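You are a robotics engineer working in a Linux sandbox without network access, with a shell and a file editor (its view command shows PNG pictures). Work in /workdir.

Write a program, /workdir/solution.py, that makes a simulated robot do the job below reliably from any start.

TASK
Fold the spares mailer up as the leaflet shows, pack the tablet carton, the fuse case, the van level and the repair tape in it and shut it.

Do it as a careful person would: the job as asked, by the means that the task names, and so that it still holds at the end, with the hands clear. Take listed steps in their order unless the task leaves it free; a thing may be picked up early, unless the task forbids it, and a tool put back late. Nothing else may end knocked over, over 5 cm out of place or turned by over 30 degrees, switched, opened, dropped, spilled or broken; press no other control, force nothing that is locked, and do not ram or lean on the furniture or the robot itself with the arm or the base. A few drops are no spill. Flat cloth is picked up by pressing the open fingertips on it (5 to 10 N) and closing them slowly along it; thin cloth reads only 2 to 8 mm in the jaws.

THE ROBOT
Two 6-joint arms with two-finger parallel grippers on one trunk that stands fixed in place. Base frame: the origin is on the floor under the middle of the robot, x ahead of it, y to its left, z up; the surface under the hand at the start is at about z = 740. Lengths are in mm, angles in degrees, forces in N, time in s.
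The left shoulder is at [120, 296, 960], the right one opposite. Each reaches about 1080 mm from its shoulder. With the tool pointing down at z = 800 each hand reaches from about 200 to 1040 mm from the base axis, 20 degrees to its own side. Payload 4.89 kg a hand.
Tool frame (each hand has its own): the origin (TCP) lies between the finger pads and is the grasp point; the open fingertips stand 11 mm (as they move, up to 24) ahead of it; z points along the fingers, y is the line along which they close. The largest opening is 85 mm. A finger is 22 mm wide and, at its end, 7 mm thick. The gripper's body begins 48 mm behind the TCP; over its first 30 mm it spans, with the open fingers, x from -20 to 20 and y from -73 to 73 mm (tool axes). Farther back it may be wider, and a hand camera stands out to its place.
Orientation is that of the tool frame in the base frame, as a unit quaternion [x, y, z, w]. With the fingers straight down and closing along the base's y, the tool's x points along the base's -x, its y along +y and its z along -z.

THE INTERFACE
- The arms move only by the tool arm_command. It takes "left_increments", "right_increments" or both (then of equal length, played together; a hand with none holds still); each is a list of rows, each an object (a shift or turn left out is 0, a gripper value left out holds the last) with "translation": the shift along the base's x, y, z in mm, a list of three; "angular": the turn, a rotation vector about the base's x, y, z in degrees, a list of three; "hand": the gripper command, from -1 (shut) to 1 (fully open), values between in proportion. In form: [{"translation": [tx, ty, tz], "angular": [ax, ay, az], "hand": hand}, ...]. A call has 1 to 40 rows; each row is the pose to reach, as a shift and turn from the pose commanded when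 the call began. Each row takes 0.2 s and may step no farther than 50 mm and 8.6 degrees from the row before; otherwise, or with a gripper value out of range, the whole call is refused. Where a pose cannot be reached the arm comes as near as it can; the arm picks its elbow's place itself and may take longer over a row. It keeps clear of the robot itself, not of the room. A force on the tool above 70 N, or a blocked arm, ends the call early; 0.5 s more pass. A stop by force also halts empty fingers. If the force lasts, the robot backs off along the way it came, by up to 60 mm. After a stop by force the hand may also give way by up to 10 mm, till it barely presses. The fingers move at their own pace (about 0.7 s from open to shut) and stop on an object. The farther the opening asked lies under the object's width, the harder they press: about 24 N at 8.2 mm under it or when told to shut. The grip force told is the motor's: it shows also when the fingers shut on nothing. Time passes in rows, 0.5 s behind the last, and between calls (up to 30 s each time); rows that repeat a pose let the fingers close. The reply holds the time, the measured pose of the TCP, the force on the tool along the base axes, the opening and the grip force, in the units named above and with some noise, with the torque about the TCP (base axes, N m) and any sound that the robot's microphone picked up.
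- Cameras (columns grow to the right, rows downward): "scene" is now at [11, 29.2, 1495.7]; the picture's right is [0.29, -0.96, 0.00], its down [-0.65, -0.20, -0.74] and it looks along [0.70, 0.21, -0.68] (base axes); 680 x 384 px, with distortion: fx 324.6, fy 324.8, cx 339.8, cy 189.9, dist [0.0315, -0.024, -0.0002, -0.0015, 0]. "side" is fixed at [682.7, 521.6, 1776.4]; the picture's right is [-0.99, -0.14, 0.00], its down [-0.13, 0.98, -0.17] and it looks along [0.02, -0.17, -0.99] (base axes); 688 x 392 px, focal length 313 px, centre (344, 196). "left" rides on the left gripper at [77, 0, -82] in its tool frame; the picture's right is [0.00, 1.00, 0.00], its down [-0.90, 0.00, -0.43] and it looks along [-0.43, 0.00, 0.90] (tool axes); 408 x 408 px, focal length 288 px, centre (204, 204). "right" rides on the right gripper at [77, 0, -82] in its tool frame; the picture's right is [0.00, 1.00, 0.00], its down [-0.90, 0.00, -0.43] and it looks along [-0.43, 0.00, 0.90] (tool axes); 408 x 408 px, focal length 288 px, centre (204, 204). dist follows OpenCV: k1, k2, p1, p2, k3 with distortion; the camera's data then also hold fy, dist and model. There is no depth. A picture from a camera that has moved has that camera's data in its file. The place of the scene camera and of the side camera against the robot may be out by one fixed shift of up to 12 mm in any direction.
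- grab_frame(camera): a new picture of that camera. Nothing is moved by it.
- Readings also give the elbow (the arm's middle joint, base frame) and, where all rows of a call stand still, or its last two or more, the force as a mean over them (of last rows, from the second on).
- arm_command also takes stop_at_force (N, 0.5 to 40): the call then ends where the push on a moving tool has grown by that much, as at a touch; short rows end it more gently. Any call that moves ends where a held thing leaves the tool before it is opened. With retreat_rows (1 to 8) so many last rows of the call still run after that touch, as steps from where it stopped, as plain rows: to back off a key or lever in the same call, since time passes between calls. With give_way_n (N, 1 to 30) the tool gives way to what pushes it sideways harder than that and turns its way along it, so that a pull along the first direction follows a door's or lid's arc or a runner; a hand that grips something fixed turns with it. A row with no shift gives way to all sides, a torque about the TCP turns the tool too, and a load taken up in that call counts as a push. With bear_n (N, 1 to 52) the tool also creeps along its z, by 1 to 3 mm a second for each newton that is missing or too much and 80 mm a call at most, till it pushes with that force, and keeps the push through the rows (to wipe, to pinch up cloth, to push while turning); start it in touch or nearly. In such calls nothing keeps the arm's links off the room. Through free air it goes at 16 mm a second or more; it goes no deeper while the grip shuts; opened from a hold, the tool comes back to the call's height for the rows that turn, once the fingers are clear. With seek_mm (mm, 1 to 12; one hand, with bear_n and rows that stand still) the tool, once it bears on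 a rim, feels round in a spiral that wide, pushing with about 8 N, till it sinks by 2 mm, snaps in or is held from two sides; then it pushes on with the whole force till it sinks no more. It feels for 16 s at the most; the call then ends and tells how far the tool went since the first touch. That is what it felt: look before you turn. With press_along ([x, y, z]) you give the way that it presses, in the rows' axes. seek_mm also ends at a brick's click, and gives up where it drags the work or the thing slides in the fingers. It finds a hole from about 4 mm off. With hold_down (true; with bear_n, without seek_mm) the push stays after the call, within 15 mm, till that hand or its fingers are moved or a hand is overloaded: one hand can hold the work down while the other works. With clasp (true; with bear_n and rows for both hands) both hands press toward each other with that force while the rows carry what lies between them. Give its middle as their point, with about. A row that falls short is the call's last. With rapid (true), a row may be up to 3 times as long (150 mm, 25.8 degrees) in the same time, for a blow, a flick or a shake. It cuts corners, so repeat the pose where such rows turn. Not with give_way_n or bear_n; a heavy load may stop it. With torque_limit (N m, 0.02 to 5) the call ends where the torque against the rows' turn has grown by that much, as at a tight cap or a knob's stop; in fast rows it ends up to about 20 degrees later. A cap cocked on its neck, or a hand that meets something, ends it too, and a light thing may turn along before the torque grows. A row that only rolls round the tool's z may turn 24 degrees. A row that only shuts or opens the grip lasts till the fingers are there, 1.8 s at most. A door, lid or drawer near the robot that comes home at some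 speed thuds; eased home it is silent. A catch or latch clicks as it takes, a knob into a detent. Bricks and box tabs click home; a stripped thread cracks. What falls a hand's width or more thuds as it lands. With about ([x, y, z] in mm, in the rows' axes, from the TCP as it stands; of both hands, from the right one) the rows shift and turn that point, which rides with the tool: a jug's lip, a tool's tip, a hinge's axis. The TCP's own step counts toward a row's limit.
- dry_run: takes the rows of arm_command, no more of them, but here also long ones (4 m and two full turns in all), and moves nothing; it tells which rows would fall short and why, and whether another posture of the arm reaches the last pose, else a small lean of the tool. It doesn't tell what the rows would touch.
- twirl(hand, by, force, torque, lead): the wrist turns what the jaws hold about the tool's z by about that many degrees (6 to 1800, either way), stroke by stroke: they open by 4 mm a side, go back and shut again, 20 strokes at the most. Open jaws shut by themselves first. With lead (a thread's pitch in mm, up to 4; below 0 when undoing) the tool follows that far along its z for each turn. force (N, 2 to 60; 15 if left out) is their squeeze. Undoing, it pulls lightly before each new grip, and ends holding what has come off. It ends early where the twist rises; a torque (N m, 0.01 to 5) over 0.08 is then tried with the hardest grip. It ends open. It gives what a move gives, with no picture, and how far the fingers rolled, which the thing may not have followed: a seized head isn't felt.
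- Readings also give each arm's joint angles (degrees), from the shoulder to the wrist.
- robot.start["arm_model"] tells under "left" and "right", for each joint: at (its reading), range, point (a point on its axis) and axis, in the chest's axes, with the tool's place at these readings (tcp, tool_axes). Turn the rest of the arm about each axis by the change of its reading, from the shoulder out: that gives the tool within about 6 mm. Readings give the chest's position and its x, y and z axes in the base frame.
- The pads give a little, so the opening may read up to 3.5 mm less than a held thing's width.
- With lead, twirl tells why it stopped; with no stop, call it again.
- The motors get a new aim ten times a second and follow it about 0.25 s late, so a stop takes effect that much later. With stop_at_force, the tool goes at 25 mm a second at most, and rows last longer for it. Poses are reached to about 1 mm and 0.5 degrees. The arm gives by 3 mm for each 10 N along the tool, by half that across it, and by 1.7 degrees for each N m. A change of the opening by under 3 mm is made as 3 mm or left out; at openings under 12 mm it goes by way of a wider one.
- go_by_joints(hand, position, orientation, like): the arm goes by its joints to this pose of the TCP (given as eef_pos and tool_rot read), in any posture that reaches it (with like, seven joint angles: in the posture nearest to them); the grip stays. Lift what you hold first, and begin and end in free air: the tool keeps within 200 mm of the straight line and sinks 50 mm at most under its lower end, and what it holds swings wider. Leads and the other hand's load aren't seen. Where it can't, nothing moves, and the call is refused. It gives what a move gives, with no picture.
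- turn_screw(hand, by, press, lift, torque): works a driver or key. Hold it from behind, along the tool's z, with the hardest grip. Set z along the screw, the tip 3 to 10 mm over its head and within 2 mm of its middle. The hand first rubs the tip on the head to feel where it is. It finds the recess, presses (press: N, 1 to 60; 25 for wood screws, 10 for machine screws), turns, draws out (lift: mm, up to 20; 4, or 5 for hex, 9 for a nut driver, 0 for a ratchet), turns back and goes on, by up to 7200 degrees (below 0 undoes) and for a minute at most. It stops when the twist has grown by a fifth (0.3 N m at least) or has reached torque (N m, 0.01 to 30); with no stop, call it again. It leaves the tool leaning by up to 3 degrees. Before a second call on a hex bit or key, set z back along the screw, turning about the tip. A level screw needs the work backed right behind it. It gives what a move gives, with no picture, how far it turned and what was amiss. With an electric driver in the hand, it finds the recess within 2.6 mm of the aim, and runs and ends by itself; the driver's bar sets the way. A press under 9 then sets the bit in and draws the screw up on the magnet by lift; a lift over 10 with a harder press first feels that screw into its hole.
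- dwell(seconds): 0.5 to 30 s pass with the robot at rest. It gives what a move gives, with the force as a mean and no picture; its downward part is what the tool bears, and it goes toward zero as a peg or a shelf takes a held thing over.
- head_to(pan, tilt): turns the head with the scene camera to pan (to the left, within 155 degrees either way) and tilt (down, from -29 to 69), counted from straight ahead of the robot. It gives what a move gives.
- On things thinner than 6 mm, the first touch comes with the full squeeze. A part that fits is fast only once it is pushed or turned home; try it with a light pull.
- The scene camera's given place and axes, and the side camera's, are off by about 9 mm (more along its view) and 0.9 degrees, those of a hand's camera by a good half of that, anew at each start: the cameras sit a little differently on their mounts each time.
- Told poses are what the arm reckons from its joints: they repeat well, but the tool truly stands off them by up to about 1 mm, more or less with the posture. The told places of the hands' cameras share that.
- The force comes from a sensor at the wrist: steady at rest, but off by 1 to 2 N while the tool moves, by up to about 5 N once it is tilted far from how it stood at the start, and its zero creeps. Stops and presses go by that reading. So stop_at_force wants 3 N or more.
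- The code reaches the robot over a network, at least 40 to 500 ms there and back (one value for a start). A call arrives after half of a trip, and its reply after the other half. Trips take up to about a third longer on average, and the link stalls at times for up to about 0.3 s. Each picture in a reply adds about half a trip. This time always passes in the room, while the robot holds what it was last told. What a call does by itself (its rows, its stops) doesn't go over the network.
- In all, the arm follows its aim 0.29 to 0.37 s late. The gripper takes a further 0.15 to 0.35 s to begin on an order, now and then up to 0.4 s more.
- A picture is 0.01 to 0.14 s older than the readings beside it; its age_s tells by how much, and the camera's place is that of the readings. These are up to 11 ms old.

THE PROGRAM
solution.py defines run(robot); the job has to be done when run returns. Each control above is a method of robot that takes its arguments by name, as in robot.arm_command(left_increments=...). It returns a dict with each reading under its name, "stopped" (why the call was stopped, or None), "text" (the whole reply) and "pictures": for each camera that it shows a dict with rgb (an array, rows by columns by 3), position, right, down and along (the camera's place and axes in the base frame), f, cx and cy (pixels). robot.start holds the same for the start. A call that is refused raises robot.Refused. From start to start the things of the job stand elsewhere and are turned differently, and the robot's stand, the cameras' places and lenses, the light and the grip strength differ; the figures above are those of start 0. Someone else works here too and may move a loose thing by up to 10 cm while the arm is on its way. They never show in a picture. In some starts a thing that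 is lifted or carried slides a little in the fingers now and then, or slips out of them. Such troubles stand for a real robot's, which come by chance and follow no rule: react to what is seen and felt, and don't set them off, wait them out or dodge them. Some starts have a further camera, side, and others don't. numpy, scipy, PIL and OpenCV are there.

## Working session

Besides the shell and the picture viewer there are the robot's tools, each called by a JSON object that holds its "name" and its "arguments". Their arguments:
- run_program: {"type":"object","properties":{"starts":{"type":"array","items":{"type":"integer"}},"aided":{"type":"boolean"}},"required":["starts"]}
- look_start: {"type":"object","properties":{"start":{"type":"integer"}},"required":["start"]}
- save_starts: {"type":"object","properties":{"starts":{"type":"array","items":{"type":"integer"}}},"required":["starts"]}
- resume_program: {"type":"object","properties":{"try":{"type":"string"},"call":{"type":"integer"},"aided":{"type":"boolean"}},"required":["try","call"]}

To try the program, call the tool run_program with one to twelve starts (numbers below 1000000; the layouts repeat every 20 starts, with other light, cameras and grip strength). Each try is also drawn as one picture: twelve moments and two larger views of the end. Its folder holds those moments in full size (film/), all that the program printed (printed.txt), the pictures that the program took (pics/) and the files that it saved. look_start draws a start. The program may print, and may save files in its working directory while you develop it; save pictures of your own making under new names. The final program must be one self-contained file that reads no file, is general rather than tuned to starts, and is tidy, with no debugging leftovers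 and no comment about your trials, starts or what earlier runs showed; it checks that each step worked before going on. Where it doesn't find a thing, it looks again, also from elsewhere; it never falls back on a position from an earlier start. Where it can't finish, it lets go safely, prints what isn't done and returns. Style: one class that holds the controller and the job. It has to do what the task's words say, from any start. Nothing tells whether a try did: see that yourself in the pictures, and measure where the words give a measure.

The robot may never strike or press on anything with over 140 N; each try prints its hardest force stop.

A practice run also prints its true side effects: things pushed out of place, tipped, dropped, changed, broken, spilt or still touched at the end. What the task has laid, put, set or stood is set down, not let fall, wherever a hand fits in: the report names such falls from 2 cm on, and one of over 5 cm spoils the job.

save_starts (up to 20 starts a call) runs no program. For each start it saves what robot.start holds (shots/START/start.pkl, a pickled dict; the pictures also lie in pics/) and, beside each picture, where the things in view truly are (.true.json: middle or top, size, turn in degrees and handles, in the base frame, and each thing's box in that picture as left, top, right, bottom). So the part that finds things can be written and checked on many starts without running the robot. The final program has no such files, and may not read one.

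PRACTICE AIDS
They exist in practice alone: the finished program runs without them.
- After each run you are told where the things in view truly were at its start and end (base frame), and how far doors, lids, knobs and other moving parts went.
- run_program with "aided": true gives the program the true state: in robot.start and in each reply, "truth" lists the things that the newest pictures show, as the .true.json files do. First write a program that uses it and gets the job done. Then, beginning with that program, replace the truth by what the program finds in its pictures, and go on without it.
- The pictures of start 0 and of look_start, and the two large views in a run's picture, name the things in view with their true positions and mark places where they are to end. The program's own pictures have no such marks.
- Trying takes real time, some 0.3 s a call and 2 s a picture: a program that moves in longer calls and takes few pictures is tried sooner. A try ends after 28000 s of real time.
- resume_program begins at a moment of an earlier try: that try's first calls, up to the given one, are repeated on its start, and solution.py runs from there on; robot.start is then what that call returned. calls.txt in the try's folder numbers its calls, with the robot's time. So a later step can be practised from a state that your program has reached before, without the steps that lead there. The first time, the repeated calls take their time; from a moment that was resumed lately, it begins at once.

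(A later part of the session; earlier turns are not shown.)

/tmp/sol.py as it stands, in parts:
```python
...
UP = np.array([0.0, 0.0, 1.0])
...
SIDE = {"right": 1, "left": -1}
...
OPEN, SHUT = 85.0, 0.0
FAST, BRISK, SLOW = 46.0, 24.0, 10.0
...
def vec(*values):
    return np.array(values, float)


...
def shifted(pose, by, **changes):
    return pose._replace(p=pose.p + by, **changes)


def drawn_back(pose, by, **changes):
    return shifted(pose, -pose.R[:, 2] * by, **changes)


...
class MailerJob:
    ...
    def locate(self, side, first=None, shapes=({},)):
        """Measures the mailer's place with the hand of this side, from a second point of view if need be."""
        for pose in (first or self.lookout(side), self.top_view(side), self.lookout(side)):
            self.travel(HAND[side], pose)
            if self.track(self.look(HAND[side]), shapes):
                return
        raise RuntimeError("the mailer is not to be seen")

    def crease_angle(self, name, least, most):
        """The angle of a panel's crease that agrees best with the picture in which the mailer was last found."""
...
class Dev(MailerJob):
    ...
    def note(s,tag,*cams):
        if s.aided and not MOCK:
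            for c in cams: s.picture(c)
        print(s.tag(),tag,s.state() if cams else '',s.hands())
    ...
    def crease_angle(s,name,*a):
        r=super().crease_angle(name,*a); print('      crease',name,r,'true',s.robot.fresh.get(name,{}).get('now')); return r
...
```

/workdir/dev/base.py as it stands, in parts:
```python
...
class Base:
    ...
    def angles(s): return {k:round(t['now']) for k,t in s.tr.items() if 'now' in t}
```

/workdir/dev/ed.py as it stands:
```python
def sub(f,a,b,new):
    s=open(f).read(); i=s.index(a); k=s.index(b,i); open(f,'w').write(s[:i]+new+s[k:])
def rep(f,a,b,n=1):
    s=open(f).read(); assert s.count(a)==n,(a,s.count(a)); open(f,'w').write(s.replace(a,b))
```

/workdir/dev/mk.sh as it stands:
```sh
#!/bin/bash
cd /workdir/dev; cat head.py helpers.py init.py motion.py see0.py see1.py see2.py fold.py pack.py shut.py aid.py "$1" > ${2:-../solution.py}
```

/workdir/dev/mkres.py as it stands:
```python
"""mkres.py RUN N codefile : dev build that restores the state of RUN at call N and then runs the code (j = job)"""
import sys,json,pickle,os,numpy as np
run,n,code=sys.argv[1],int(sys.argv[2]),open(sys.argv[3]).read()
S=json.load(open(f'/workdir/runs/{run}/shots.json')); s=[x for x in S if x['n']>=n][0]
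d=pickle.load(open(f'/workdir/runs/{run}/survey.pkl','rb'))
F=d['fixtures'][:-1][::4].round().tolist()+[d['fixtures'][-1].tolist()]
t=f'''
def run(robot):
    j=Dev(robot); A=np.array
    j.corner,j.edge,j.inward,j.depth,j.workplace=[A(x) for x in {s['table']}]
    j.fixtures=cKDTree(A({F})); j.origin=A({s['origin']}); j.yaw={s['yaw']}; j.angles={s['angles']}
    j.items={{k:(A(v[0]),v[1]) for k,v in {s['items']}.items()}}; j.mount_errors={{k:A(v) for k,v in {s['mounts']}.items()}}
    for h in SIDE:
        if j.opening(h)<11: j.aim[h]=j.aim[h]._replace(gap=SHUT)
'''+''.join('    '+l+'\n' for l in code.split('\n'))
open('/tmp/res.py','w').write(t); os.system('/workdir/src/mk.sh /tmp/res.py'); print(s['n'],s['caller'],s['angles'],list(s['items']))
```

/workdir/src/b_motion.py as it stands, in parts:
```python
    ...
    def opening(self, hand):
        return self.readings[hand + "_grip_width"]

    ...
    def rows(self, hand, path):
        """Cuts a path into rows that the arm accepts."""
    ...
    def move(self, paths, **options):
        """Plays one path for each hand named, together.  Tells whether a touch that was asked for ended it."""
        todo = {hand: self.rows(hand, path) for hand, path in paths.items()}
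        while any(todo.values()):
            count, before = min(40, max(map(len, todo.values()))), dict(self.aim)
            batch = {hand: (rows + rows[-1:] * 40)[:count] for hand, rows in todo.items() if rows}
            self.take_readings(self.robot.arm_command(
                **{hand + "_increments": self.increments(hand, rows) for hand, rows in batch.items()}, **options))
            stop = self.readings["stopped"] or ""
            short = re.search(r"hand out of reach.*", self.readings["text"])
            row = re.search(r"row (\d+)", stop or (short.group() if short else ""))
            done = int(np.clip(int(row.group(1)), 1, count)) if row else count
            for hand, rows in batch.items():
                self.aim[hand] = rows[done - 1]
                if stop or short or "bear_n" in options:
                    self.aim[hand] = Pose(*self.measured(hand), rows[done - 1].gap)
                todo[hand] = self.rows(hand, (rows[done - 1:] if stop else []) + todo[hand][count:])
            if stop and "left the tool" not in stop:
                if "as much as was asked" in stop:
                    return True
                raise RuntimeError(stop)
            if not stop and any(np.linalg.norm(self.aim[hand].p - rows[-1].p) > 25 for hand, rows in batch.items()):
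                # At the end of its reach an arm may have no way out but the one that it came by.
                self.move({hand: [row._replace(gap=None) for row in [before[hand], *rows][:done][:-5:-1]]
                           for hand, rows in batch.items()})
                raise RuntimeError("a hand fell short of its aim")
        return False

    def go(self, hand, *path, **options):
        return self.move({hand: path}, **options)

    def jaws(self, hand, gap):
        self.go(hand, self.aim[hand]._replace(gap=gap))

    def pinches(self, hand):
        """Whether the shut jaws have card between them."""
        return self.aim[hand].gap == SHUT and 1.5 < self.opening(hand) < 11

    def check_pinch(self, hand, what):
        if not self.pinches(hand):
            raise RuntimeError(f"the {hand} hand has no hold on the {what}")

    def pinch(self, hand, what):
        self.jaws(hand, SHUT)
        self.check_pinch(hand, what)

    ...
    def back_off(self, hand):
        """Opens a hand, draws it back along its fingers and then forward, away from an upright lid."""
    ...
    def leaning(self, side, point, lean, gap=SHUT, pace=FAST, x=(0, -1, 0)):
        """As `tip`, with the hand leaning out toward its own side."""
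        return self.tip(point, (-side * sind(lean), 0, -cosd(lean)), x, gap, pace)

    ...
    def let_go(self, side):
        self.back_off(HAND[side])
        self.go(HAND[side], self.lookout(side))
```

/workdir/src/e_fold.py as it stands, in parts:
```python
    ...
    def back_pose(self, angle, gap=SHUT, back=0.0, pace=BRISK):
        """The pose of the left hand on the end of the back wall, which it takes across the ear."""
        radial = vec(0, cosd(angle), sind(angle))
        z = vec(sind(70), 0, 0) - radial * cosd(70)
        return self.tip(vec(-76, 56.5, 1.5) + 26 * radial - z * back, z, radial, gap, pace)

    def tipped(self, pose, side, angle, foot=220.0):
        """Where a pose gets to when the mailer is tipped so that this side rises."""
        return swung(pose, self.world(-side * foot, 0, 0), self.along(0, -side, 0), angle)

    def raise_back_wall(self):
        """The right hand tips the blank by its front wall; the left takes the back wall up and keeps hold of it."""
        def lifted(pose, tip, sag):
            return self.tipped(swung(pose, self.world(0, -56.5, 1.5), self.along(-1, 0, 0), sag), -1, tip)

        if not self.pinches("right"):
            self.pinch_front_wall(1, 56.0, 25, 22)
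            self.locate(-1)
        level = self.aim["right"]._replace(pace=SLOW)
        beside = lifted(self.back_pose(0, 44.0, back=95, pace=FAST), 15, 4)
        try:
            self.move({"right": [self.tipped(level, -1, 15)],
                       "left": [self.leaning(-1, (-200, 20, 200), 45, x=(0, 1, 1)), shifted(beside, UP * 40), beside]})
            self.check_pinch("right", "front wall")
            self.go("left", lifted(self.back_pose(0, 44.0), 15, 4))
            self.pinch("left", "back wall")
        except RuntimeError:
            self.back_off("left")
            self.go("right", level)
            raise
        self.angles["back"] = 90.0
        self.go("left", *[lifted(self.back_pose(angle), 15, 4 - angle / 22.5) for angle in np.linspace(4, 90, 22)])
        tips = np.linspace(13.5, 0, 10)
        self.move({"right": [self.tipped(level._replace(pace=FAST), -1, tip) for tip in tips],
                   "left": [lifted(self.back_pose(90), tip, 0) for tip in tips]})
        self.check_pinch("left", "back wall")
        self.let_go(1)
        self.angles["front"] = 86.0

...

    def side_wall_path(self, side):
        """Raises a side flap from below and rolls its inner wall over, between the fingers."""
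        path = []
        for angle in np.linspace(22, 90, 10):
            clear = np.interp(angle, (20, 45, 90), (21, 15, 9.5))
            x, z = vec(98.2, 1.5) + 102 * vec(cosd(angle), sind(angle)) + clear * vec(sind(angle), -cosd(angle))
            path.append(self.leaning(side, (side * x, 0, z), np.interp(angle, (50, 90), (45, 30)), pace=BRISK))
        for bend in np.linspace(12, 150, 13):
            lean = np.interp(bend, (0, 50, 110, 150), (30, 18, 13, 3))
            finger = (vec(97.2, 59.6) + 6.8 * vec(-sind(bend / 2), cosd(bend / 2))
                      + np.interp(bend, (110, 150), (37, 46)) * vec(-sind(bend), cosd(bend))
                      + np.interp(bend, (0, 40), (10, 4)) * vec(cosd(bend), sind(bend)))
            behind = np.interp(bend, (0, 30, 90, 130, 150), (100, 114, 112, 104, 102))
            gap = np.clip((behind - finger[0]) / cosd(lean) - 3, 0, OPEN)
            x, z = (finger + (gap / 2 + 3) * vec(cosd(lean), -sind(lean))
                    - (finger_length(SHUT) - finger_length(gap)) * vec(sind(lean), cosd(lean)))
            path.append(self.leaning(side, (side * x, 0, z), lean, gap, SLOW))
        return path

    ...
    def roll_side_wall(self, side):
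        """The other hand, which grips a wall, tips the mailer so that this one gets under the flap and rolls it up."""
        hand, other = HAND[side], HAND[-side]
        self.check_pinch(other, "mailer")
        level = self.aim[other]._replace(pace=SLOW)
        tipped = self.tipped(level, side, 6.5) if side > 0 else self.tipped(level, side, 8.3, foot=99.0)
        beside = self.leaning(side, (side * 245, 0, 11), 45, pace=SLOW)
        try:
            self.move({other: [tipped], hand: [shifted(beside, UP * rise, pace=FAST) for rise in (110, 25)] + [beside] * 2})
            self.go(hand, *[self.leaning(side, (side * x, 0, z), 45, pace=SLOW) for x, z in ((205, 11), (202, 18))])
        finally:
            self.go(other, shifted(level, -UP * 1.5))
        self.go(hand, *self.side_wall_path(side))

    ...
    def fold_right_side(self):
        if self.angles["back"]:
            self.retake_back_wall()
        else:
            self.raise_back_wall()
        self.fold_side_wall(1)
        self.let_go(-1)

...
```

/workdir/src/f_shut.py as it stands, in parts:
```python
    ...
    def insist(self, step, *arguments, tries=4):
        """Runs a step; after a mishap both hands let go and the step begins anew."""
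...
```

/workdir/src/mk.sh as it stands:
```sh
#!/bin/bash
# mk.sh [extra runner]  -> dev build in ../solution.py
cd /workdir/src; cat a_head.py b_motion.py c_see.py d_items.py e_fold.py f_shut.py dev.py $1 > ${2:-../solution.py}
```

View /tmp/m.png

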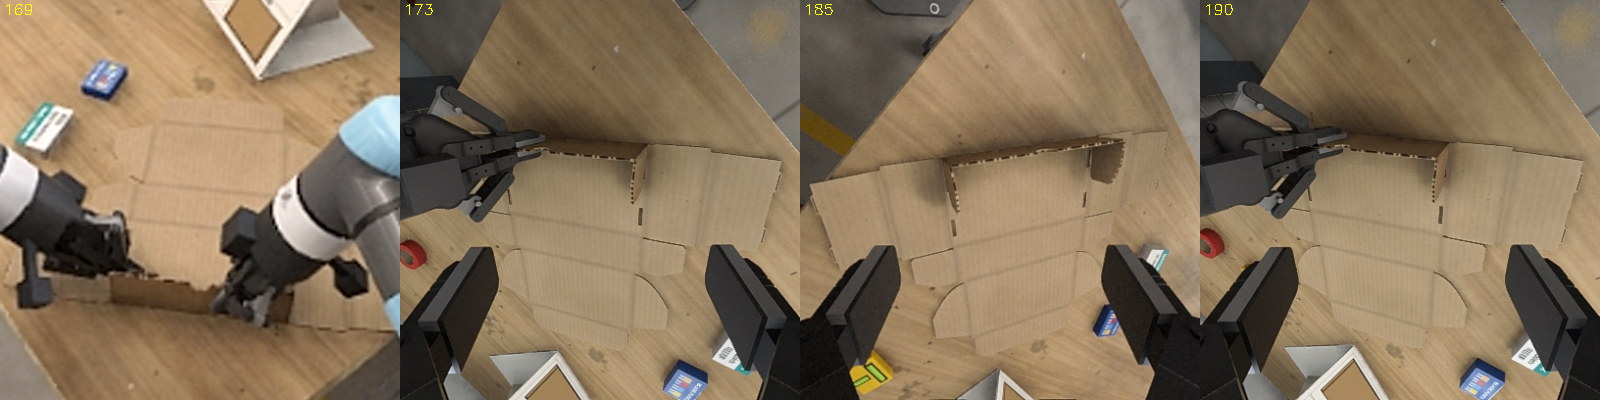

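```bash
cd /workdir/src; cat c_see.py
```

```text
    # ------------------------------------------------------------------ seeing the table

    def picture(self, camera):
        shot = self.robot.grab_frame(camera=camera)["pictures"][camera]
        return {**shot, "position": np.array(shot["position"], float)}

    def look(self, hand):
        """A picture from a hand in free air, once it has come to rest."""
        self.go(hand, self.aim[hand])
        self.aim[hand] = Pose(*self.measured(hand), self.aim[hand].gap)
        return remounted(self.picture(hand), self.mount_errors[hand])

    def watch(self, hand, point, height):
        """A picture of a point of the table from above, or aslant if it is far."""
        self.park(HAND[-SIDE[hand]])
        home = homeward(hand, point)
        for slant in range(0, 56, 4):
            pose = swung(overlook(point, height, home), point, heading(home + 90), slant)
            pose = shifted(pose, UP * max(0, TABLE + height - pose.p[2]))
            if spare_reach(hand, pose) > 15:
                break
        self.travel(hand, pose)
        return self.look(hand)

    def views(self):
        """Pictures of the whole table: from the head, turned several ways, and then from the hands."""
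        for pan, tilt in ((8, 47), (28, 42), (-12, 45)):
            for hand in SIDE:
                self.park(hand)
            self.take_readings(self.robot.head_to(pan=pan, tilt=tilt))
            yield self.picture("scene")
        for side, hand in HAND.items():
            for ahead, aside in ((0, 200), (250, 250), (300, 0)):
                yield self.watch(hand, self.workplace + vec(ahead, -side * aside, 0), 330)

    def find_table(self, shot):
        """Finds the table's outline and what stands on it."""
        centre = vec(680, 0, TABLE)
        points, colours, seen = plan_view(shot, centre, 850, 4.0)
        colours = cv2.GaussianBlur(colours, (0, 0), 1) + 4
        middle = seen & (np.linalg.norm(points - centre, axis=2) < 200)
        warmth = np.log(colours[..., 0] / colours[..., 2])
        wood = (seen & (points[..., 0] > 100) & (warmth > 0.62 * np.median(warmth[middle]))
                & (colours[..., 0] > 0.3 * np.median(colours[middle, 0])))
        labels, _ = ndimage.label(ndimage.binary_opening(wood, iterations=2))
        if not labels[middle].any():
            raise RuntimeError("no table is to be seen")
        top = ndimage.binary_fill_holes(labels == np.bincount(labels[middle & (labels > 0)]).argmax())
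        hull = cv2.fillPoly(np.zeros(top.shape, "u1"), [cv2.convexHull(np.argwhere(top)[:, ::-1].astype("i4"))], 1)
        rim = (top & ~ndimage.binary_erosion(top) & ndimage.binary_erosion(seen, iterations=3)
               & ~ndimage.binary_erosion(hull, iterations=25))

        def sides(angle):
            found = []
            for outward in (heading(angle + 90), heading(angle + 180), heading(angle - 90)):
                offsets = (points[rim] - centre) @ outward
                votes = ndimage.gaussian_filter1d(np.histogram(offsets, 500, (0, 1000))[0].astype(float), 2)
                found.append((votes.max() ** 2, 2 * votes.argmax() + 1))
            return np.array(found).T

        angle = max(np.arange(-30, 90, 0.5), key=lambda a: sides(a)[0].sum())
        front, end, back = sides(angle)[1]
        self.edge, self.inward, self.depth = heading(angle), heading(angle - 90), front + back
        self.corner = centre - self.inward * front - self.edge * end
        labels, _ = ndimage.label(ndimage.binary_opening((self.inside_table(points) > 25) & seen & ~top, iterations=2))
        standing = points[(labels > 0) & (np.bincount(labels.ravel())[labels] > 900)][::3]
        # The leaflet leans back over the table behind its foot.
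        taken = np.vstack([standing + self.inward * behind for behind in (0, 50, 100, 150, 200)] + [centre * 10])
        self.fixtures = cKDTree(taken[:, :2])

    def refine_edge(self, shot):
        """Puts the table's front edge right by a picture from a hand, which is truer than the head's."""
        points, colours, seen = plan_view(shot, self.origin, 330, 2.0)
        wood, inside = brownish(colours, seen), (points - self.corner) @ self.inward

        def share(middle):
            strip = seen & (abs(inside - middle) < 4)
            return wood[strip].mean() if strip.sum() > 100 else np.nan

        step, offset = max((np.nan_to_num(share(offset + 4) - share(offset - 4)), offset) for offset in range(-50, 51, 2))
        if step > 0.35:
            self.corner = self.corner + self.inward * offset

    def inside_table(self, points):
        """How far points lie inside the table's outline."""
        local = (np.atleast_2d(points)[..., :2] - self.corner[:2]) @ np.array([self.edge[:2], self.inward[:2]]).T
        return np.minimum(local.min(-1), self.depth - local[..., 1])

    def calibrate(self, hand):
        """Finds how a hand's camera sits on its mount, from four views of the table."""
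        centre, shots = self.workplace + vec(60, 0, 0), []
        for swing, back, height in ((-45, 70, 230), (0, -60, 190), (45, 70, 230), (0, 0, 270)):
            azimuth = homeward(hand, centre) + swing
            self.go(hand, overlook(centre + heading(azimuth) * back, height, azimuth))
            shots.append(self.look(hand))
        self.mount_errors[hand] = self.mount_error(shots, centre)
        self.park(hand)

    def mount_error(self, shots, centre):
        """The error of a camera's mount that makes its pictures of the table's grain agree."""
        views = []
        for shot in shots:
            points, colours, seen = plan_view(shot, centre, 330, 1.0)
            usable = brownish(colours, seen) & (self.inside_table(points) > 10) & (self.gaps(points).min(0) > 40)
            grey = np.log(colours.sum(2) + 12)
            detail = cv2.GaussianBlur(grey, (0, 0), 1.2) - cv2.GaussianBlur(grey, (0, 0), 7)
            views.append((np.clip(128 + 900 * detail, 0, 255).astype("u1"), ndimage.binary_erosion(usable, iterations=14)))
        pairs = []
        for (a, (first, here)), (b, (second, there)) in combinations(enumerate(views), 2):
            marks = cv2.goodFeaturesToTrack(first, 150, 0.02, 9, mask=(here & there).astype("u1"), blockSize=9)
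            if marks is None:
                continue
            moved = cv2.calcOpticalFlowPyrLK(first, second, marks, None, winSize=(21, 21), maxLevel=2)[0]
            back = cv2.calcOpticalFlowPyrLK(second, first, moved, None, winSize=(21, 21), maxLevel=2)[0]
            good = np.linalg.norm(back - marks, axis=2)[:, 0] < 0.3
            spots = [points[0, 0] + np.pad(cells[good, 0, ::-1], ((0, 0), (0, 1))) for cells in (marks, moved)]
            pairs.append([(shots[i], np.column_stack(project(shots[i], at)[:2])) for i, at in zip((a, b), spots)])

        def misfits(error):
            spots = [[table_points(remounted(shot, error), pixels) for shot, pixels in pair] for pair in pairs]
            return np.concatenate([(a - b)[:, :2].ravel() for a, b in spots] + [error / (5, 5, 5, 0.6, 0.6, 0.6)])

        error = np.zeros(6)
        for scale in (3.0, 0.5):
            error = optimize.least_squares(misfits, error, loss="cauchy", f_scale=scale).x
        return error

    # ------------------------------------------------------------------ seeing the mailer

    def search_mailer(self, shot, centre, radius, yaws, cell):
        """The likeliest place and heading of the mailer over a wide area, by its level edges."""
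        points, directions, _ = visible_edges(self.angles, (shot["position"] - centre) @ turn(UP, np.mean(yaws)))
        half, layers, places = int(300 / cell), [], []
        for height in (2.0, 60.0):
            chosen = (abs(points[:, 2] - height) < 5) & (abs(directions[:, 2]) < 0.2)
            if chosen.any():
                grid, colours, seen = plan_view(shot, centre, radius + 300, cell, height)
                layers.append((chosen, cv2.GaussianBlur(edge_field(colours, seen), (0, 0), 3.5 / cell)))
        for yaw in yaws:
            rotation, score = turn(UP, yaw), 0
            for chosen, field in layers:
                i, j, _ = np.round(points[chosen] @ rotation.T / cell + half).astype(int).T
                dx, dy, _ = rotation @ directions[chosen].T
                stencil = np.zeros((2 * half + 1, 2 * half + 1, 2), "f4")
                stencil[i, j] = np.column_stack([dx * dx - dy * dy, -2 * dx * dy])
                score = score + cv2.matchTemplate(field, stencil, cv2.TM_CCORR)
            i, j = np.unravel_index(score.argmax(), score.shape)
            places.append((score.max(), vec(*grid[i + half, j + half, :2], TABLE), yaw))
        return max(places, key=lambda place: place[0])[1:]

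    def fit_mailer(self, shot, field, origin, yaw):
        """Improves a guess at the mailer's place.  Returns how well it fits, the place and the heading."""
        edges = visible_edges(self.angles, (shot["position"] - origin) @ turn(UP, yaw))
        change = np.zeros(3)
        for blur, step in ((3.0, 4.0), (1.0, 1.5)):
            soft = cv2.GaussianBlur(field, (0, 0), blur)
            best = optimize.minimize(
                lambda c: -edge_match(shot, soft, edges, origin + vec(c[0], c[1], 0), yaw + c[2] / 2).mean(), change,
                method="Nelder-Mead", options={"initial_simplex": change + step * np.eye(4, 3), "xatol": 0.05})
            change = best.x
        return -best.fun, origin + vec(change[0], change[1], 0), yaw + change[2] / 2

    def best_fit(self, shot, field):
        """As `fit_mailer`, from where the mailer was last or, if that is clearly better, from a search round there."""
        near = self.fit_mailer(shot, field, self.origin, self.yaw)
        far = self.fit_mailer(shot, field, *self.search_mailer(shot, self.origin, 130, self.yaw + np.arange(-30, 31, 2), 2.5))
        return far if far[0] > 1.15 * near[0] else near

    def track(self, shot, shapes=({},)):
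        """Measures the mailer's place, and which of some shapes it has, in a picture.  Tells whether it was found."""
        field, fits = picture_edges(shot), []
        for self.angles in [{**self.angles, **shape} for shape in shapes]:
            fits.append((*self.best_fit(shot, field), self.angles))
        fit, origin, yaw, self.angles = max(fits, key=lambda found: found[0])
        if fit > 0.1:
            self.origin, self.yaw, self.view = origin, wrap(yaw), shot
        return fit > 0.1

    def find_blank(self):
        """Measures the blank's place with the left hand; looks all over the table if it is not where it was."""
        def found():
            return any(self.track(self.watch("left", self.world(0, 20, 0), height)) for height in (250, 340))

        if self.origin is not None and found():
            return
        for shot in self.views():
            middle = self.corner + self.edge * 550 + self.inward * 280
            self.origin, self.yaw = self.search_mailer(shot, middle, 380, np.arange(-180, 180, 2.5), 3.0)
            if found():
                return
        raise RuntimeError("the blank is not to be seen")

    def locate(self, side, first=None, shapes=({},)):
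        """Measures the mailer's place with the hand of this side, from a second point of view if need be."""
        for pose in (first or self.lookout(side), self.top_view(side), self.lookout(side)):
            self.travel(HAND[side], pose)
            if self.track(self.look(HAND[side]), shapes):
                return
        raise RuntimeError("the mailer is not to be seen")

    def crease_angle(self, name, least, most):
        """The angle of a panel's crease that agrees best with the picture in which the mailer was last found."""
        field = cv2.GaussianBlur(picture_edges(self.view, outlines=True), (0, 0), 1.3)

        def fit(angle):
            edges = visible_edges({**self.angles, name: angle}, self.local(self.view["position"]))
            # Edges that fall together in the picture count only once.
            pixels = np.column_stack(project(self.view, self.origin + edges[0] @ turn(UP, self.yaw).T)[:2])
            weights = 1 / cKDTree(pixels).query_ball_point(pixels, 4, return_length=True)
            return edge_match(self.view, field, edges, self.origin, self.yaw) @ weights / np.sqrt(weights.sum())

        return float(max(range(least, most + 1, 2), key=fit))

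    # ------------------------------------------------------------------ seeing the things

    def spot_item(self, shot, name, centre, radius, cell, floor=0.0):
        """The place and heading of a thing that is `floor` over the table and near `centre`, or None."""
        length, width, height = ITEMS[name]
        points, colours, seen = plan_view(shot, centre, radius + 60, cell, floor + height / 2)
        seen &= self.inside_table(points) > -30
        body, key = item_colours(name, colours, seen)
        labels, _ = ndimage.label(ndimage.binary_closing(ndimage.binary_opening(body), iterations=int(np.ceil(2 / cell))))
        eye, found = shot["position"] - UP * (TABLE + floor), []
        for label in np.unique(labels[key & (labels > 0)]):
            blob = labels == label
            if (blob & key).sum() * cell ** 2 < 0.04 * length * width or (ndimage.binary_dilation(blob) & ~seen).any():
                continue
            outline = cv2.convexHull((points[blob] - eye)[:, :2].astype("f4"))[:, 0]
            foot, top = (outline * float((eye[2] - z) / (eye[2] - height / 2)) for z in (0, height))
            area, core = cv2.intersectConvexConvex(foot, top)
            if area < 0.2 * length * width:
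                continue
            angle = cv2.minAreaRect(core)[2]
            for yaw in (angle, angle + 90):
                # The far edges are those of the top; the near ones take in a side, too, if it is lit.
                frame = turn(UP, yaw)[:2, :2]
                low, high = (top @ frame).min(0), (top @ frame).max(0)
                excess = high - low - (length, width) + 1
                flank = np.clip(excess, 0, np.maximum(0, np.maximum(low, -high)) * height / (eye[2] - height))
                misfit = abs(excess - flank).max()
                if misfit < 5 + 5 * cell:
                    found.append((misfit, vec(*(eye[:2] + frame @ (low + high + np.sign(low) * flank) / 2), TABLE), yaw))
        return min(found, key=lambda place: place[0])[1:] if found else None

    def sight(self, name, shot):
        """Measures a thing's place in a picture from a hand.  Tells whether it was found."""
        place = self.spot_item(shot, name, self.items[name][0], 130, 0.8)
        self.items[name] = place or self.items[name]
        return bool(place)

    def search_items(self, names):
        """Looks all over the table for these things."""
        missing = list(names)
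        for shot in self.views():
            for name in missing[:]:
                place = self.spot_item(shot, name, self.workplace + vec(220, 120, 0), 600, 2.0)
                if place:
                    self.items[name] = place
                    missing.remove(name)
            if not missing:
                return
        raise RuntimeError(f"the {missing[0]} is not to be seen")

    def look_at_item(self, name, hand):
        """Measures a thing's place with a hand; looks all over the table if it is not where it was."""
        for _ in range(3):
            if any(self.sight(name, self.watch(hand, self.items[name][0], height)) for height in (150, 280)):
                return
            self.search_items([name])
            hand = self.nearer_hand(name)
        raise RuntimeError(f"the {name} is not to be made out")

    def nearer_hand(self, name):
        return min(SIDE, key=lambda hand: np.linalg.norm(self.items[name][0][:2] - ARM_AXIS[hand]))

    def lies_in_mailer(self, name):
        """Whether a thing's colour shows inside the mailer's walls, in the picture in which that was last found."""
        length, width, height = ITEMS[name]
        points, colours, seen = plan_view(self.view, self.origin, 150, 1.0, STOWAGE[name][2] + height)
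        inside = (abs(self.local(points)[..., :2]) < (90, 55)).all(2)
        return (item_colours(name, colours, seen)[1] & inside).sum() > 0.15 * length * width

    def gaps(self, points, but=None):
        """For each thing that lies about, how far the points are from it."""
        gaps = [np.full(points.shape[:-1], np.inf)]
        for name, (centre, yaw) in self.items.items():
            if name != but:
                beyond = abs((points - centre) @ turn(UP, yaw))[..., :2] - vec(*ITEMS[name][:2]) / 2
                gaps.append(np.linalg.norm(np.maximum(beyond, 0), axis=-1) + np.minimum(beyond.max(-1), 0))
        return np.array(gaps)

    def clearance(self, points, but=None):
        """The least distance from points to the leaflet and to the things that lie about."""
        points = np.atleast_2d(points)
        return min(self.gaps(points, but).min(), self.fixtures.query(points[:, :2], distance_upper_bound=120)[0].min())

    def elbow_room(self, hand, pose):
        """How far an arm stays from a wall behind the table, and from the leaflet, which is 265 high and leans back."""
        points = skeleton(hand, pose)
        heights = np.minimum(points[:, 2] - TABLE, 265)
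        across = self.fixtures.query(points[:, :2] - np.outer(heights / 2, self.inward[:2]), distance_upper_bound=120)[0]
        wall = self.depth - (points - self.corner) @ self.inward
        return np.minimum(wall, np.hypot(across, points[:, 2] - TABLE - heights)).min() - ARM_RADIUS

    def choose_workplace(self):
        """A place that both hands reach, with table under the mailer and room from the leaflet."""
        facing = turn(UP, WORK_YAW)
        borne = np.array([(x, y, 0) for x, y in ((98, -57), (-98, -57), (140, -15), (-140, -15))]) @ facing.T
        covered = np.vstack([BLANK[::4], [(x, y, 0) for x in (250, 320) for y in (-40, 40)]]) @ facing.T

        def cost(place):
            room = self.fixtures.query((place + covered)[:, :2], distance_upper_bound=50)[0].min()
            return (np.linalg.norm((place - vec(520, 0, TABLE)) * (1.5, 1, 1))
                    + 5 * max(0, 40 - self.inside_table(place + borne).min())
                    + 3 * max(0, 620 - self.depth + (place - self.corner) @ self.inward)
                    + 5 * max(0, 50 - room))

        return min((vec(x, y, TABLE) for x in range(440, 601, 10) for y in range(-100, 121, 10)), key=cost)

    def survey(self):
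        self.find_table(next(self.views()))
        self.workplace = self.choose_workplace()
        self.search_items(ITEMS)
        for hand in SIDE:
            self.calibrate(hand)
        for name in reversed(ITEMS):
            self.look_at_item(name, self.nearer_hand(name))
        self.find_blank()
        self.refine_edge(self.view)
```

```bash
cd /workdir/src; cp -r /workdir/src /workdir/dev/src_bak_044; PYTHONPATH=../dev python3 - <<'E'
from ed import *
sub('e_fold.py','        level = self.aim["right"]._replace(pace=SLOW)\n        beside = lifted','    def side_wall_path','''        level, first = self.aim["right"]._replace(pace=SLOW), self.angles["back"]
        beside = lifted(self.back_pose(first, 44.0, back=95, pace=FAST), 15, 4)
        tips = np.linspace(13.5, 0, 10)
        try:
            self.move({"right": [self.tipped(level, -1, 15)],
                       "left": [self.leaning(-1, (-200, 20, 200), 45, x=(0, 1, 1)), shifted(beside, UP * 40), beside]})
            self.check_pinch("right", "front wall")
            self.go("left", lifted(self.back_pose(first, 44.0), 15, 4))
            self.pinch("left", "back wall")
            self.angles["back"] = 90.0
            self.go("left", *[lifted(self.back_pose(angle), 15, 4 - angle / 22.5) for angle in np.linspace(first + 4, 90, 22)])
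            self.check_pinch("right", "front wall")
            self.move({"right": [self.tipped(level._replace(pace=FAST), -1, tip) for tip in tips],
                       "left": [lifted(self.back_pose(90), tip, 0) for tip in tips]})
        except RuntimeError:
            if self.pinches("right"):
                self.back_off("left")
                self.go("right", level)
            elif self.pinches("left"):
                self.back_off("right")
                self.go("left", shifted(self.aim["left"], -UP * 50, pace=SLOW), stop_at_force=5)
            raise
        self.check_pinch("left", "back wall")
        self.let_go(1)
        self.angles["front"] = 86.0

    def retake_back_wall(self):
        """The left hand takes hold again of a back wall that has sprung part of the way down."""
        angle = self.angles["back"]
        beside = self.back_pose(angle, 60.0, back=95, pace=FAST)
        self.go("left", self.leaning(-1, (-230, 0, 160), 45, x=(0, 0, 1)), beside, beside, self.back_pose(angle, 60.0))
        self.pinch("left", "back wall")
        self.go("left", *map(self.back_pose, np.linspace(angle, 90, 10)))
        self.angles["back"] = 90.0

''')
rep('e_fold.py','''        if self.angles["back"]:
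            self.retake_back_wall()
''','''        if self.angles["back"]:
            self.locate(-1, shapes=[{"back": angle} for angle in (2.0, 20.0, 38.0, 56.0)])
            self.angles["back"] = self.crease_angle("back", 0, 96)
        if self.angles["back"] >= 40:
            self.retake_back_wall()
''',1)
rep('e_fold.py','''            self.go(hand, *[self.leaning(side, (side * x, 0, z), 45, pace=SLOW) for x, z in ((205, 11), (202, 18))])
        finally:
            self.go(other, shifted(level, -UP * 1.5))
''','''            self.check_pinch(other, "mailer")
            self.go(hand, *[self.leaning(side, (side * x, 0, z), 45, pace=SLOW) for x, z in ((205, 11), (202, 18))])
        finally:
            if self.pinches(other):
                self.go(other, shifted(level, -UP * 1.5))
''',1)
rep('b_motion.py','''            batch = {hand: (rows + rows[-1:] * 40)[:count] for hand, rows in todo.items() if rows}
''','''            batch = {hand: (rows + rows[-1:] * 40)[:count] for hand, rows in todo.items() if rows}
            pinching = [hand for hand in SIDE if self.pinches(hand)]
''',1)
rep('b_motion.py','''                raise RuntimeError(stop)
''','''                raise RuntimeError(stop)
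            if stop and any(self.aim[hand].gap == SHUT and self.opening(hand) < 1.5 for hand in pinching):
                raise RuntimeError("the card slipped out of the fingers")
''',1)
E
sed -n '/def raise_back_wall/,/def side_wall_path/p' e_fold.py; grep -h "left the tool" ../runs/0[34]*/log.txt | sed 's/.*(\(.*\) hand).*measured one /\1 /' | sort | uniq -c | sort -rn
```

```text
    def raise_back_wall(self):
        """The right hand tips the blank by its front wall; the left takes the back wall up and keeps hold of it."""
        def lifted(pose, tip, sag):
            return self.tipped(swung(pose, self.world(0, -56.5, 1.5), self.along(-1, 0, 0), sag), -1, tip)

        if not self.pinches("right"):
            self.pinch_front_wall(1, 56.0, 25, 22)
            self.locate(-1)
        level, first = self.aim["right"]._replace(pace=SLOW), self.angles["back"]
        beside = lifted(self.back_pose(first, 44.0, back=95, pace=FAST), 15, 4)
        tips = np.linspace(13.5, 0, 10)
        try:
            self.move({"right": [self.tipped(level, -1, 15)],
                       "left": [self.leaning(-1, (-200, 20, 200), 45, x=(0, 1, 1)), shifted(beside, UP * 40), beside]})
            self.check_pinch("right", "front wall")
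            self.go("left", lifted(self.back_pose(first, 44.0), 15, 4))
            self.pinch("left", "back wall")
            self.angles["back"] = 90.0
            self.go("left", *[lifted(self.back_pose(angle), 15, 4 - angle / 22.5) for angle in np.linspace(first + 4, 90, 22)])
            self.check_pinch("right", "front wall")
            self.move({"right": [self.tipped(level._replace(pace=FAST), -1, tip) for tip in tips],
                       "left": [lifted(self.back_pose(90), tip, 0) for tip in tips]})
        except RuntimeError:
            if self.pinches("right"):
                self.back_off("left")
                self.go("right", level)
            elif self.pinches("left"):
                self.back_off("right")
                self.go("left", shifted(self.aim["left"], -UP * 50, pace=SLOW), stop_at_force=5)
            raise
        self.check_pinch("left", "back wall")
        self.let_go(1)
        self.angles["front"] = 86.0

    def retake_back_wall(self):
        """The left hand takes hold again of a back wall that has sprung part of the way down."""
        angle = self.angles["back"]
        beside = self.back_pose(angle, 60.0, back=95, pace=FAST)
        self.go("left", self.leaning(-1, (-230, 0, 160), 45, x=(0, 0, 1)), beside, beside, self.back_pose(angle, 60.0))
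        self.pinch("left", "back wall")
        self.go("left", *map(self.back_pose, np.linspace(angle, 90, 10)))
        self.angles["back"] = 90.0

    def side_wall_path(self, side):
     14 left rub/twist
     11 right shut_lid/shut
      5 right _run_code/_run_module_as_main
      4 right fold_ear/fold_left_side
      4 left crease_wing/fold_wing
      3 right steps/latch_side_wall
      3 right crease_wing/fold_wing
      2 right haul/set_aside
      2 left steps/latch_side_wall
      1 right shut_lid/_run_code
      1 right raise_back_wall/fold_right_side
      1 right pick/stow
      1 right latch_side_wall/roll_side_wall
      1 right haul/stow
      1 left haul/set_aside
```

```bash
cd /workdir/src; PYTHONPATH=../dev python3 - <<'E'
from ed import *
rep('b_motion.py','''            pinching = [hand for hand in SIDE if self.pinches(hand)]
''','''            pinching = [hand for hand in SIDE if self.pinches(hand) and all(row.gap == SHUT for row in batch.get(hand, ()))]
''',1)
rep('b_motion.py','''any(self.aim[hand].gap == SHUT and self.opening(hand) < 1.5 for hand in pinching)''','''any(self.opening(hand) < 1.5 for hand in pinching)''',1)
rep('e_fold.py','''            self.locate(-1, shapes=[{"back": angle} for angle in (2.0, 20.0, 38.0, 56.0)])
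            self.angles["back"] = self.crease_angle("back", 0, 96)
''','''            self.locate(-1, shapes=[{"back": angle} for angle in (0, 20, 40, 56, 80)])
            self.angles["back"] = self.crease_angle("back", max(0, self.angles["back"] - 16), self.angles["back"] + 16)
''',1)
E
cd ../dev; grep -n "crease left front ear" -B2 -A3 ../runs/044_start143/log.txt
cat > /tmp/c1.py <<'E'
import types
state={'n':0}
og=j.go
def go(hand,*path,**k):
    if hand=='left' and len(path)==22 and state['n']<2:
        state['n']+=1
        if state['n']==1:
            og(hand,*path[:14]); og('left',shifted(j.aim['left'],vec(0,0,0),gap=12.0)); og('left',drawn_back(j.aim['left'],30,pace=SLOW)); j.jaws('left',SHUT); j.note('lost left','scene')
        else:
            og(hand,*path[:5]); j.jaws('right',14.0); og('right',drawn_back(j.aim['right'],45,pace=SLOW)); j.jaws('right',SHUT); j.note('lost right','scene')
        raise RuntimeError('slip')
    return og(hand,*path,**k)
j.go=go
j.angles['left front ear']=96.0
j.insist(j.fold_right_side); j.note('end','scene')
E
```

```text
47-193 t376 wait[4] off [0.5 1.4] 0.2 tilt 0 lfe=164 rfe=92  | L [ 2.  2. -2.] 0.0 R [-2. -1.  1.] 2.9
48-197 t382 track l True 0.19 moved 0 off [0.5 1.2] 0.4 tilt 0 rfe=92 lfe=95
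49:      crease left front ear 96.0 true 95.0
50-200 t391 pinch['left', 'back wall']   | L [-0.  2. -5.] 2.9 R [-2. -1.  0.] 2.9
51-208 t407 track r True 0.20 moved 2 off [-0.7  0. ] -0.2 tilt 0 
52-211 t418 wait[4] off [-1.7  0. ] -0.2 tilt 0 rbe=160 rfe=92  | L [ 1.  3. -3.] 3.1 R [-1. -2.  0.] 0.0
```

```bash
cd /workdir/dev; python3 mkres.py 044_start143 197 /tmp/c1.py
```

```text
197 ['look', 'locate', 'fold_ear', 'fold_left_ear', 'insist', 'fold'] {'base': 0.0, 'front': 90.0, 'back': 0.0, 'lid': 0.0, 'tuck': 0.0, 'right front ear': 80.0, 'right back ear': 0.0, 'right outer wall': 0.0, 'right wall top': 0.0, 'right inner wall': 0.0, 'right wing': 0.0, 'left front ear': 84.0, 'left back ear': 0.0, 'left outer wall': 0.0, 'left wall top': 0.0, 'left inner wall': 0.0, 'left wing': 0.0} ['tablet carton', 'fuse case', 'van level', 'repair tape']
```

{"name": "resume_program", "arguments": {"try": "044_start143", "call": 197, "aided": true}}

```text
start 143: the program ran to its end; ended at 556 s after 81 calls; force stops 0; side effects: spares right side is still touched; spares right inner is still touched; picture: runs/051_start143/film.png
truly, at the start (base frame, mm): spares mailer middle [722.0, 257.0, 741.0], turned -96.0 degrees; tablet carton middle [1092.0, 431.0, 749.0], turned -130.0 degrees; spares mailer inside top [726.0, 257.0, 743.0], turned -96.0 degrees; fuse case middle [918.0, 428.0, 749.0], turned -116.0 degrees; van level middle [601.0, 60.0, 748.0], turned -62.0 degrees; repair tape middle [793.0, 46.0, 749.0], turned 62.0 degrees; spares mailer left front ear middle [651.0, 386.0, 741.0], turned to -0.0 degrees (shut 90.0, open 0.0); spares mailer right inner wall middle [701.0, 67.0, 741.0], turned to 0.0 degrees (shut 90.0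, open 0.0); spares mailer left inner wall middle [742.0, 448.0, 741.0], turned to 0.0 degrees (shut 90.0, open 0.0); spares mailer right front ear middle [625.0, 147.0, 741.0], turned to -0.0 degrees (shut 90.0, open 0.0); spares mailer left wall top middle [739.0, 416.0, 741.0], turned to 0.0 degrees (shut 90.0, open 0.0); spares mailer right wall top middle [705.0, 99.0, 741.0], turned to 0.0 degrees (shut 90.0, open 0.0); spares mailer left outer wall middle [735.0, 384.0, 741.0], turned to -0.0 degrees (shut 90.0, open 0.0); spares mailer front wall middle [637.0, 266.0, 741.0], turned to 0.0 degrees (shut 90.0, open 0.0); spares mailer right outer wall middle [708.0, 131.0, 741.0], turned to -0.0 degrees (shut 90.0, open 0.0); spares mailer right back ear middle [793.0, 129.0, 741.0], turned to 0.0 degrees (shut 90.0, open 0.0)
truly, at the end (base frame, mm): spares mailer middle [446.0, 68.0, 741.0], turned -95.0 degrees; tablet carton middle [672.0, 288.0, 749.0], turned 172.0 degrees; spares mailer inside top [450.0, 68.0, 743.0], turned -95.0 degrees; fuse case middle [670.0, -169.0, 749.0], turned 136.0 degrees; van level middle [781.0, -119.0, 748.0], turned 22.0 degrees; repair tape middle [760.0, -230.0, 749.0], turned 44.0 degrees; spares mailer right inner wall middle [438.0, -23.0, 772.0], turned to 98.2 degrees (shut 90.0, open 0.0); spares mailer right outer wall middle [437.0, -30.0, 771.0], turned to 89.8 degrees (shut 90.0, open 0.0); spares mailer right wall top middle [437.0, -27.0, 800.0], turned to 82.3 degrees (shut 90.0, open 0.0); spares mailer right back ear middle [469.0, -30.0, 769.0], turned to 89.5 degrees (shut 90.0, open 0.0); spares mailer right front ear middle [404.0, -24.0, 770.0], turned to 89.5 degrees (shut 90.0, open 0.0);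 spares mailer right lid wing middle [494.0, -45.0, 855.0], turned to 1.0 degrees (shut 90.0, open 0.0); spares mailer back wall middle [503.0, 63.0, 771.0], turned to 89.5 degrees (shut 90.0, open 0.0); spares mailer front wall middle [389.0, 74.0, 770.0], turned to 87.2 degrees (shut 90.0, open 0.0); spares mailer lid middle [504.0, 62.0, 854.0], turned to -1.0 degrees (shut 90.0, open 0.0); spares mailer left lid wing middle [515.0, 170.0, 855.0], turned to 0.3 degrees (shut 90.0, open 0.0)
truly, parts that move: spares mailer left front ear turns from 90 (shut) to 0 (open) degrees: -0 at the start, -7.7 to 163.6 on the way, 94.7 at the end; spares mailer right inner wall turns from 90 (shut) to 0 (open) degrees: 0 at the start, 0 to 110.1 on the way, 98.2 at the end; spares mailer left inner wall turns from 90 (shut) to 0 (open) degrees: 0 at the start, 0 to 0.4 on the way, 0.4 at the end; spares mailer right front ear turns from 90 (shut) to 0 (open) degrees: -0 at the start, -7.7 to 159.4 on the way, 89.5 at the end; spares mailer left wall top turns from 90 (shut) to 0 (open) degrees: 0 at the start, 0 to 1.6 on the way, 1.2 at the end; spares mailer right wall top turns from 90 (shut) to 0 (open) degrees: 0 at the start, 0 to 91.4 on the way, 82.3 at the end; spares mailer left outer wall turns from 90 (shut) to 0 (open) degrees: -0 at the start, -0 to 2.5 on the way, 0.8 at the end; spares mailer front wall turns from 90 (shut) to 0 (open) degrees: 0 at the start, 0 to 140.1 on the way, 87.2 at the end
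```

```bash
cd /workdir/dev; cat $(ls -d ../runs/* | tail -1)/log.txt
```

```text
3 t391 pinch['left', 'back wall']   | L [-1.  2. -4.] 2.9 R [-1. -1.  1.] 2.9
8 t398 lost left off [8.5 3.4] 0.2 tilt 15 rfe=92 back=52  | L [-5. -2. -4.] 3.1 R [3. 2. 1.] 2.9
Trying again: slip.
16 t414 track l True 0.15/0.07/0.06/0.05/0.07 moved 23 off [0.3 2.3] 0.2 tilt 19 front=77 rfe=92 back=20
      crease back 0.0 true 19.6
19 t421 track r True 0.14 moved 2 off [1.6 3.4] 0.3 tilt 19 rfe=92 front=77
21 t428 pinch['right', 'front wall']   | L [ 0.  1. -2.] 84.8 R [-1. -1.  1.] 2.9
24 t430 track l True 0.15 moved 4 off [-3.3 -3.8] 0.9 tilt 8 front=82 rfe=92 back=19
27 t440 pinch['left', 'back wall']   | L [ 1.  3. -6.] 2.9 R [-3. -2.  1.] 2.9
32 t446 lost right off [ 4.8 -5.4] 0.9 tilt 16 front=86 rfe=92 back=23  | L [-0.  2. -6.] 2.9 R [-1. -1.  1.] 2.9
Trying again: slip.
42 t466 track l True 0.15/0.07/0.09/0.06/0.08 moved 26 off [-3.1  2.9] -0.1 tilt 18 rfe=92 front=77
      crease back 0.0 true None
45 t473 track r True 0.16 moved 5 off [2.2 3.1] 0.7 tilt 18 rfe=92 front=77
47 t480 pinch['right', 'front wall']   | L [ 0.  1. -2.] 84.8 R [-1. -1.  0.] 2.9
50 t482 track l True 0.15 moved 4 off [-2.8 -4.2] 0.1 tilt 7 front=82 rfe=92 back=19
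53 t492 pinch['left', 'back wall']   | L [ 1.  2. -5.] 2.9 R [-3. -2.  1.] 2.9
61 t509 track r True 0.20 moved 1 off [-1.  -0.1] 0.1 tilt 0 front=83
64 t520 wait[4] off [-1.1  0.9] 0.1 tilt 0 rbe=159 rfe=92  | L [-3.  0. 20.] 3.1 R [-1. -2.  1.] 0.0
68 t526 track r True 0.19 moved 1 off [-1.4 -0. ] -0.8 tilt 0 front=83
      crease right back ear 94.0 true None
   STOP 74 stopped in row 10 (right hand): the held thing left the tool; the commanded pose is now the measured one steps/latch_side_wall
   TEXT 76 heard: click, click steps/latch_side_wall
77 t549 latch_side_wall[1] off [-1.4 -0. ] -0.8 tilt 0 riw=98 row=90 rwt=82  | L [-0.  0. -6.] 2.9 R [-0.  2.  0.] 9.1
81 t556 end off [-0.3 -1. ] 0.2 tilt 0   | L [ 1.  0. -1.] 84.8 R [-0.  1.  0.] 9.1
```

```bash
cd /workdir/src; ./mk.sh; cd ..; python3 -c "import ast;ast.parse(open('solution.py').read())"; tail -12 solution.py | cut -c1-100
```

```text
        try: return getattr(MailerJob,name)(s,*a,**k)
        finally: s.note(name+str([x if isinstance(x,(str,int)) else round(float(x)) for x in a if np
    setattr(Dev,name,f)
for n in('twist','slide','pick','set_down','pinch','draw_nearer'): after(n)
for n in('fetch_blank','latch_side_wall','wait'): after(n,'scene')
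def run(robot):
    import pickle
    class J(Dev):
        def survey(j):
            super().survey(); pickle.dump(dict(corner=j.corner,edge=j.edge,inward=j.inward,depth=j.d
    j=J(robot); j.run(); j.note('end','scene')
```

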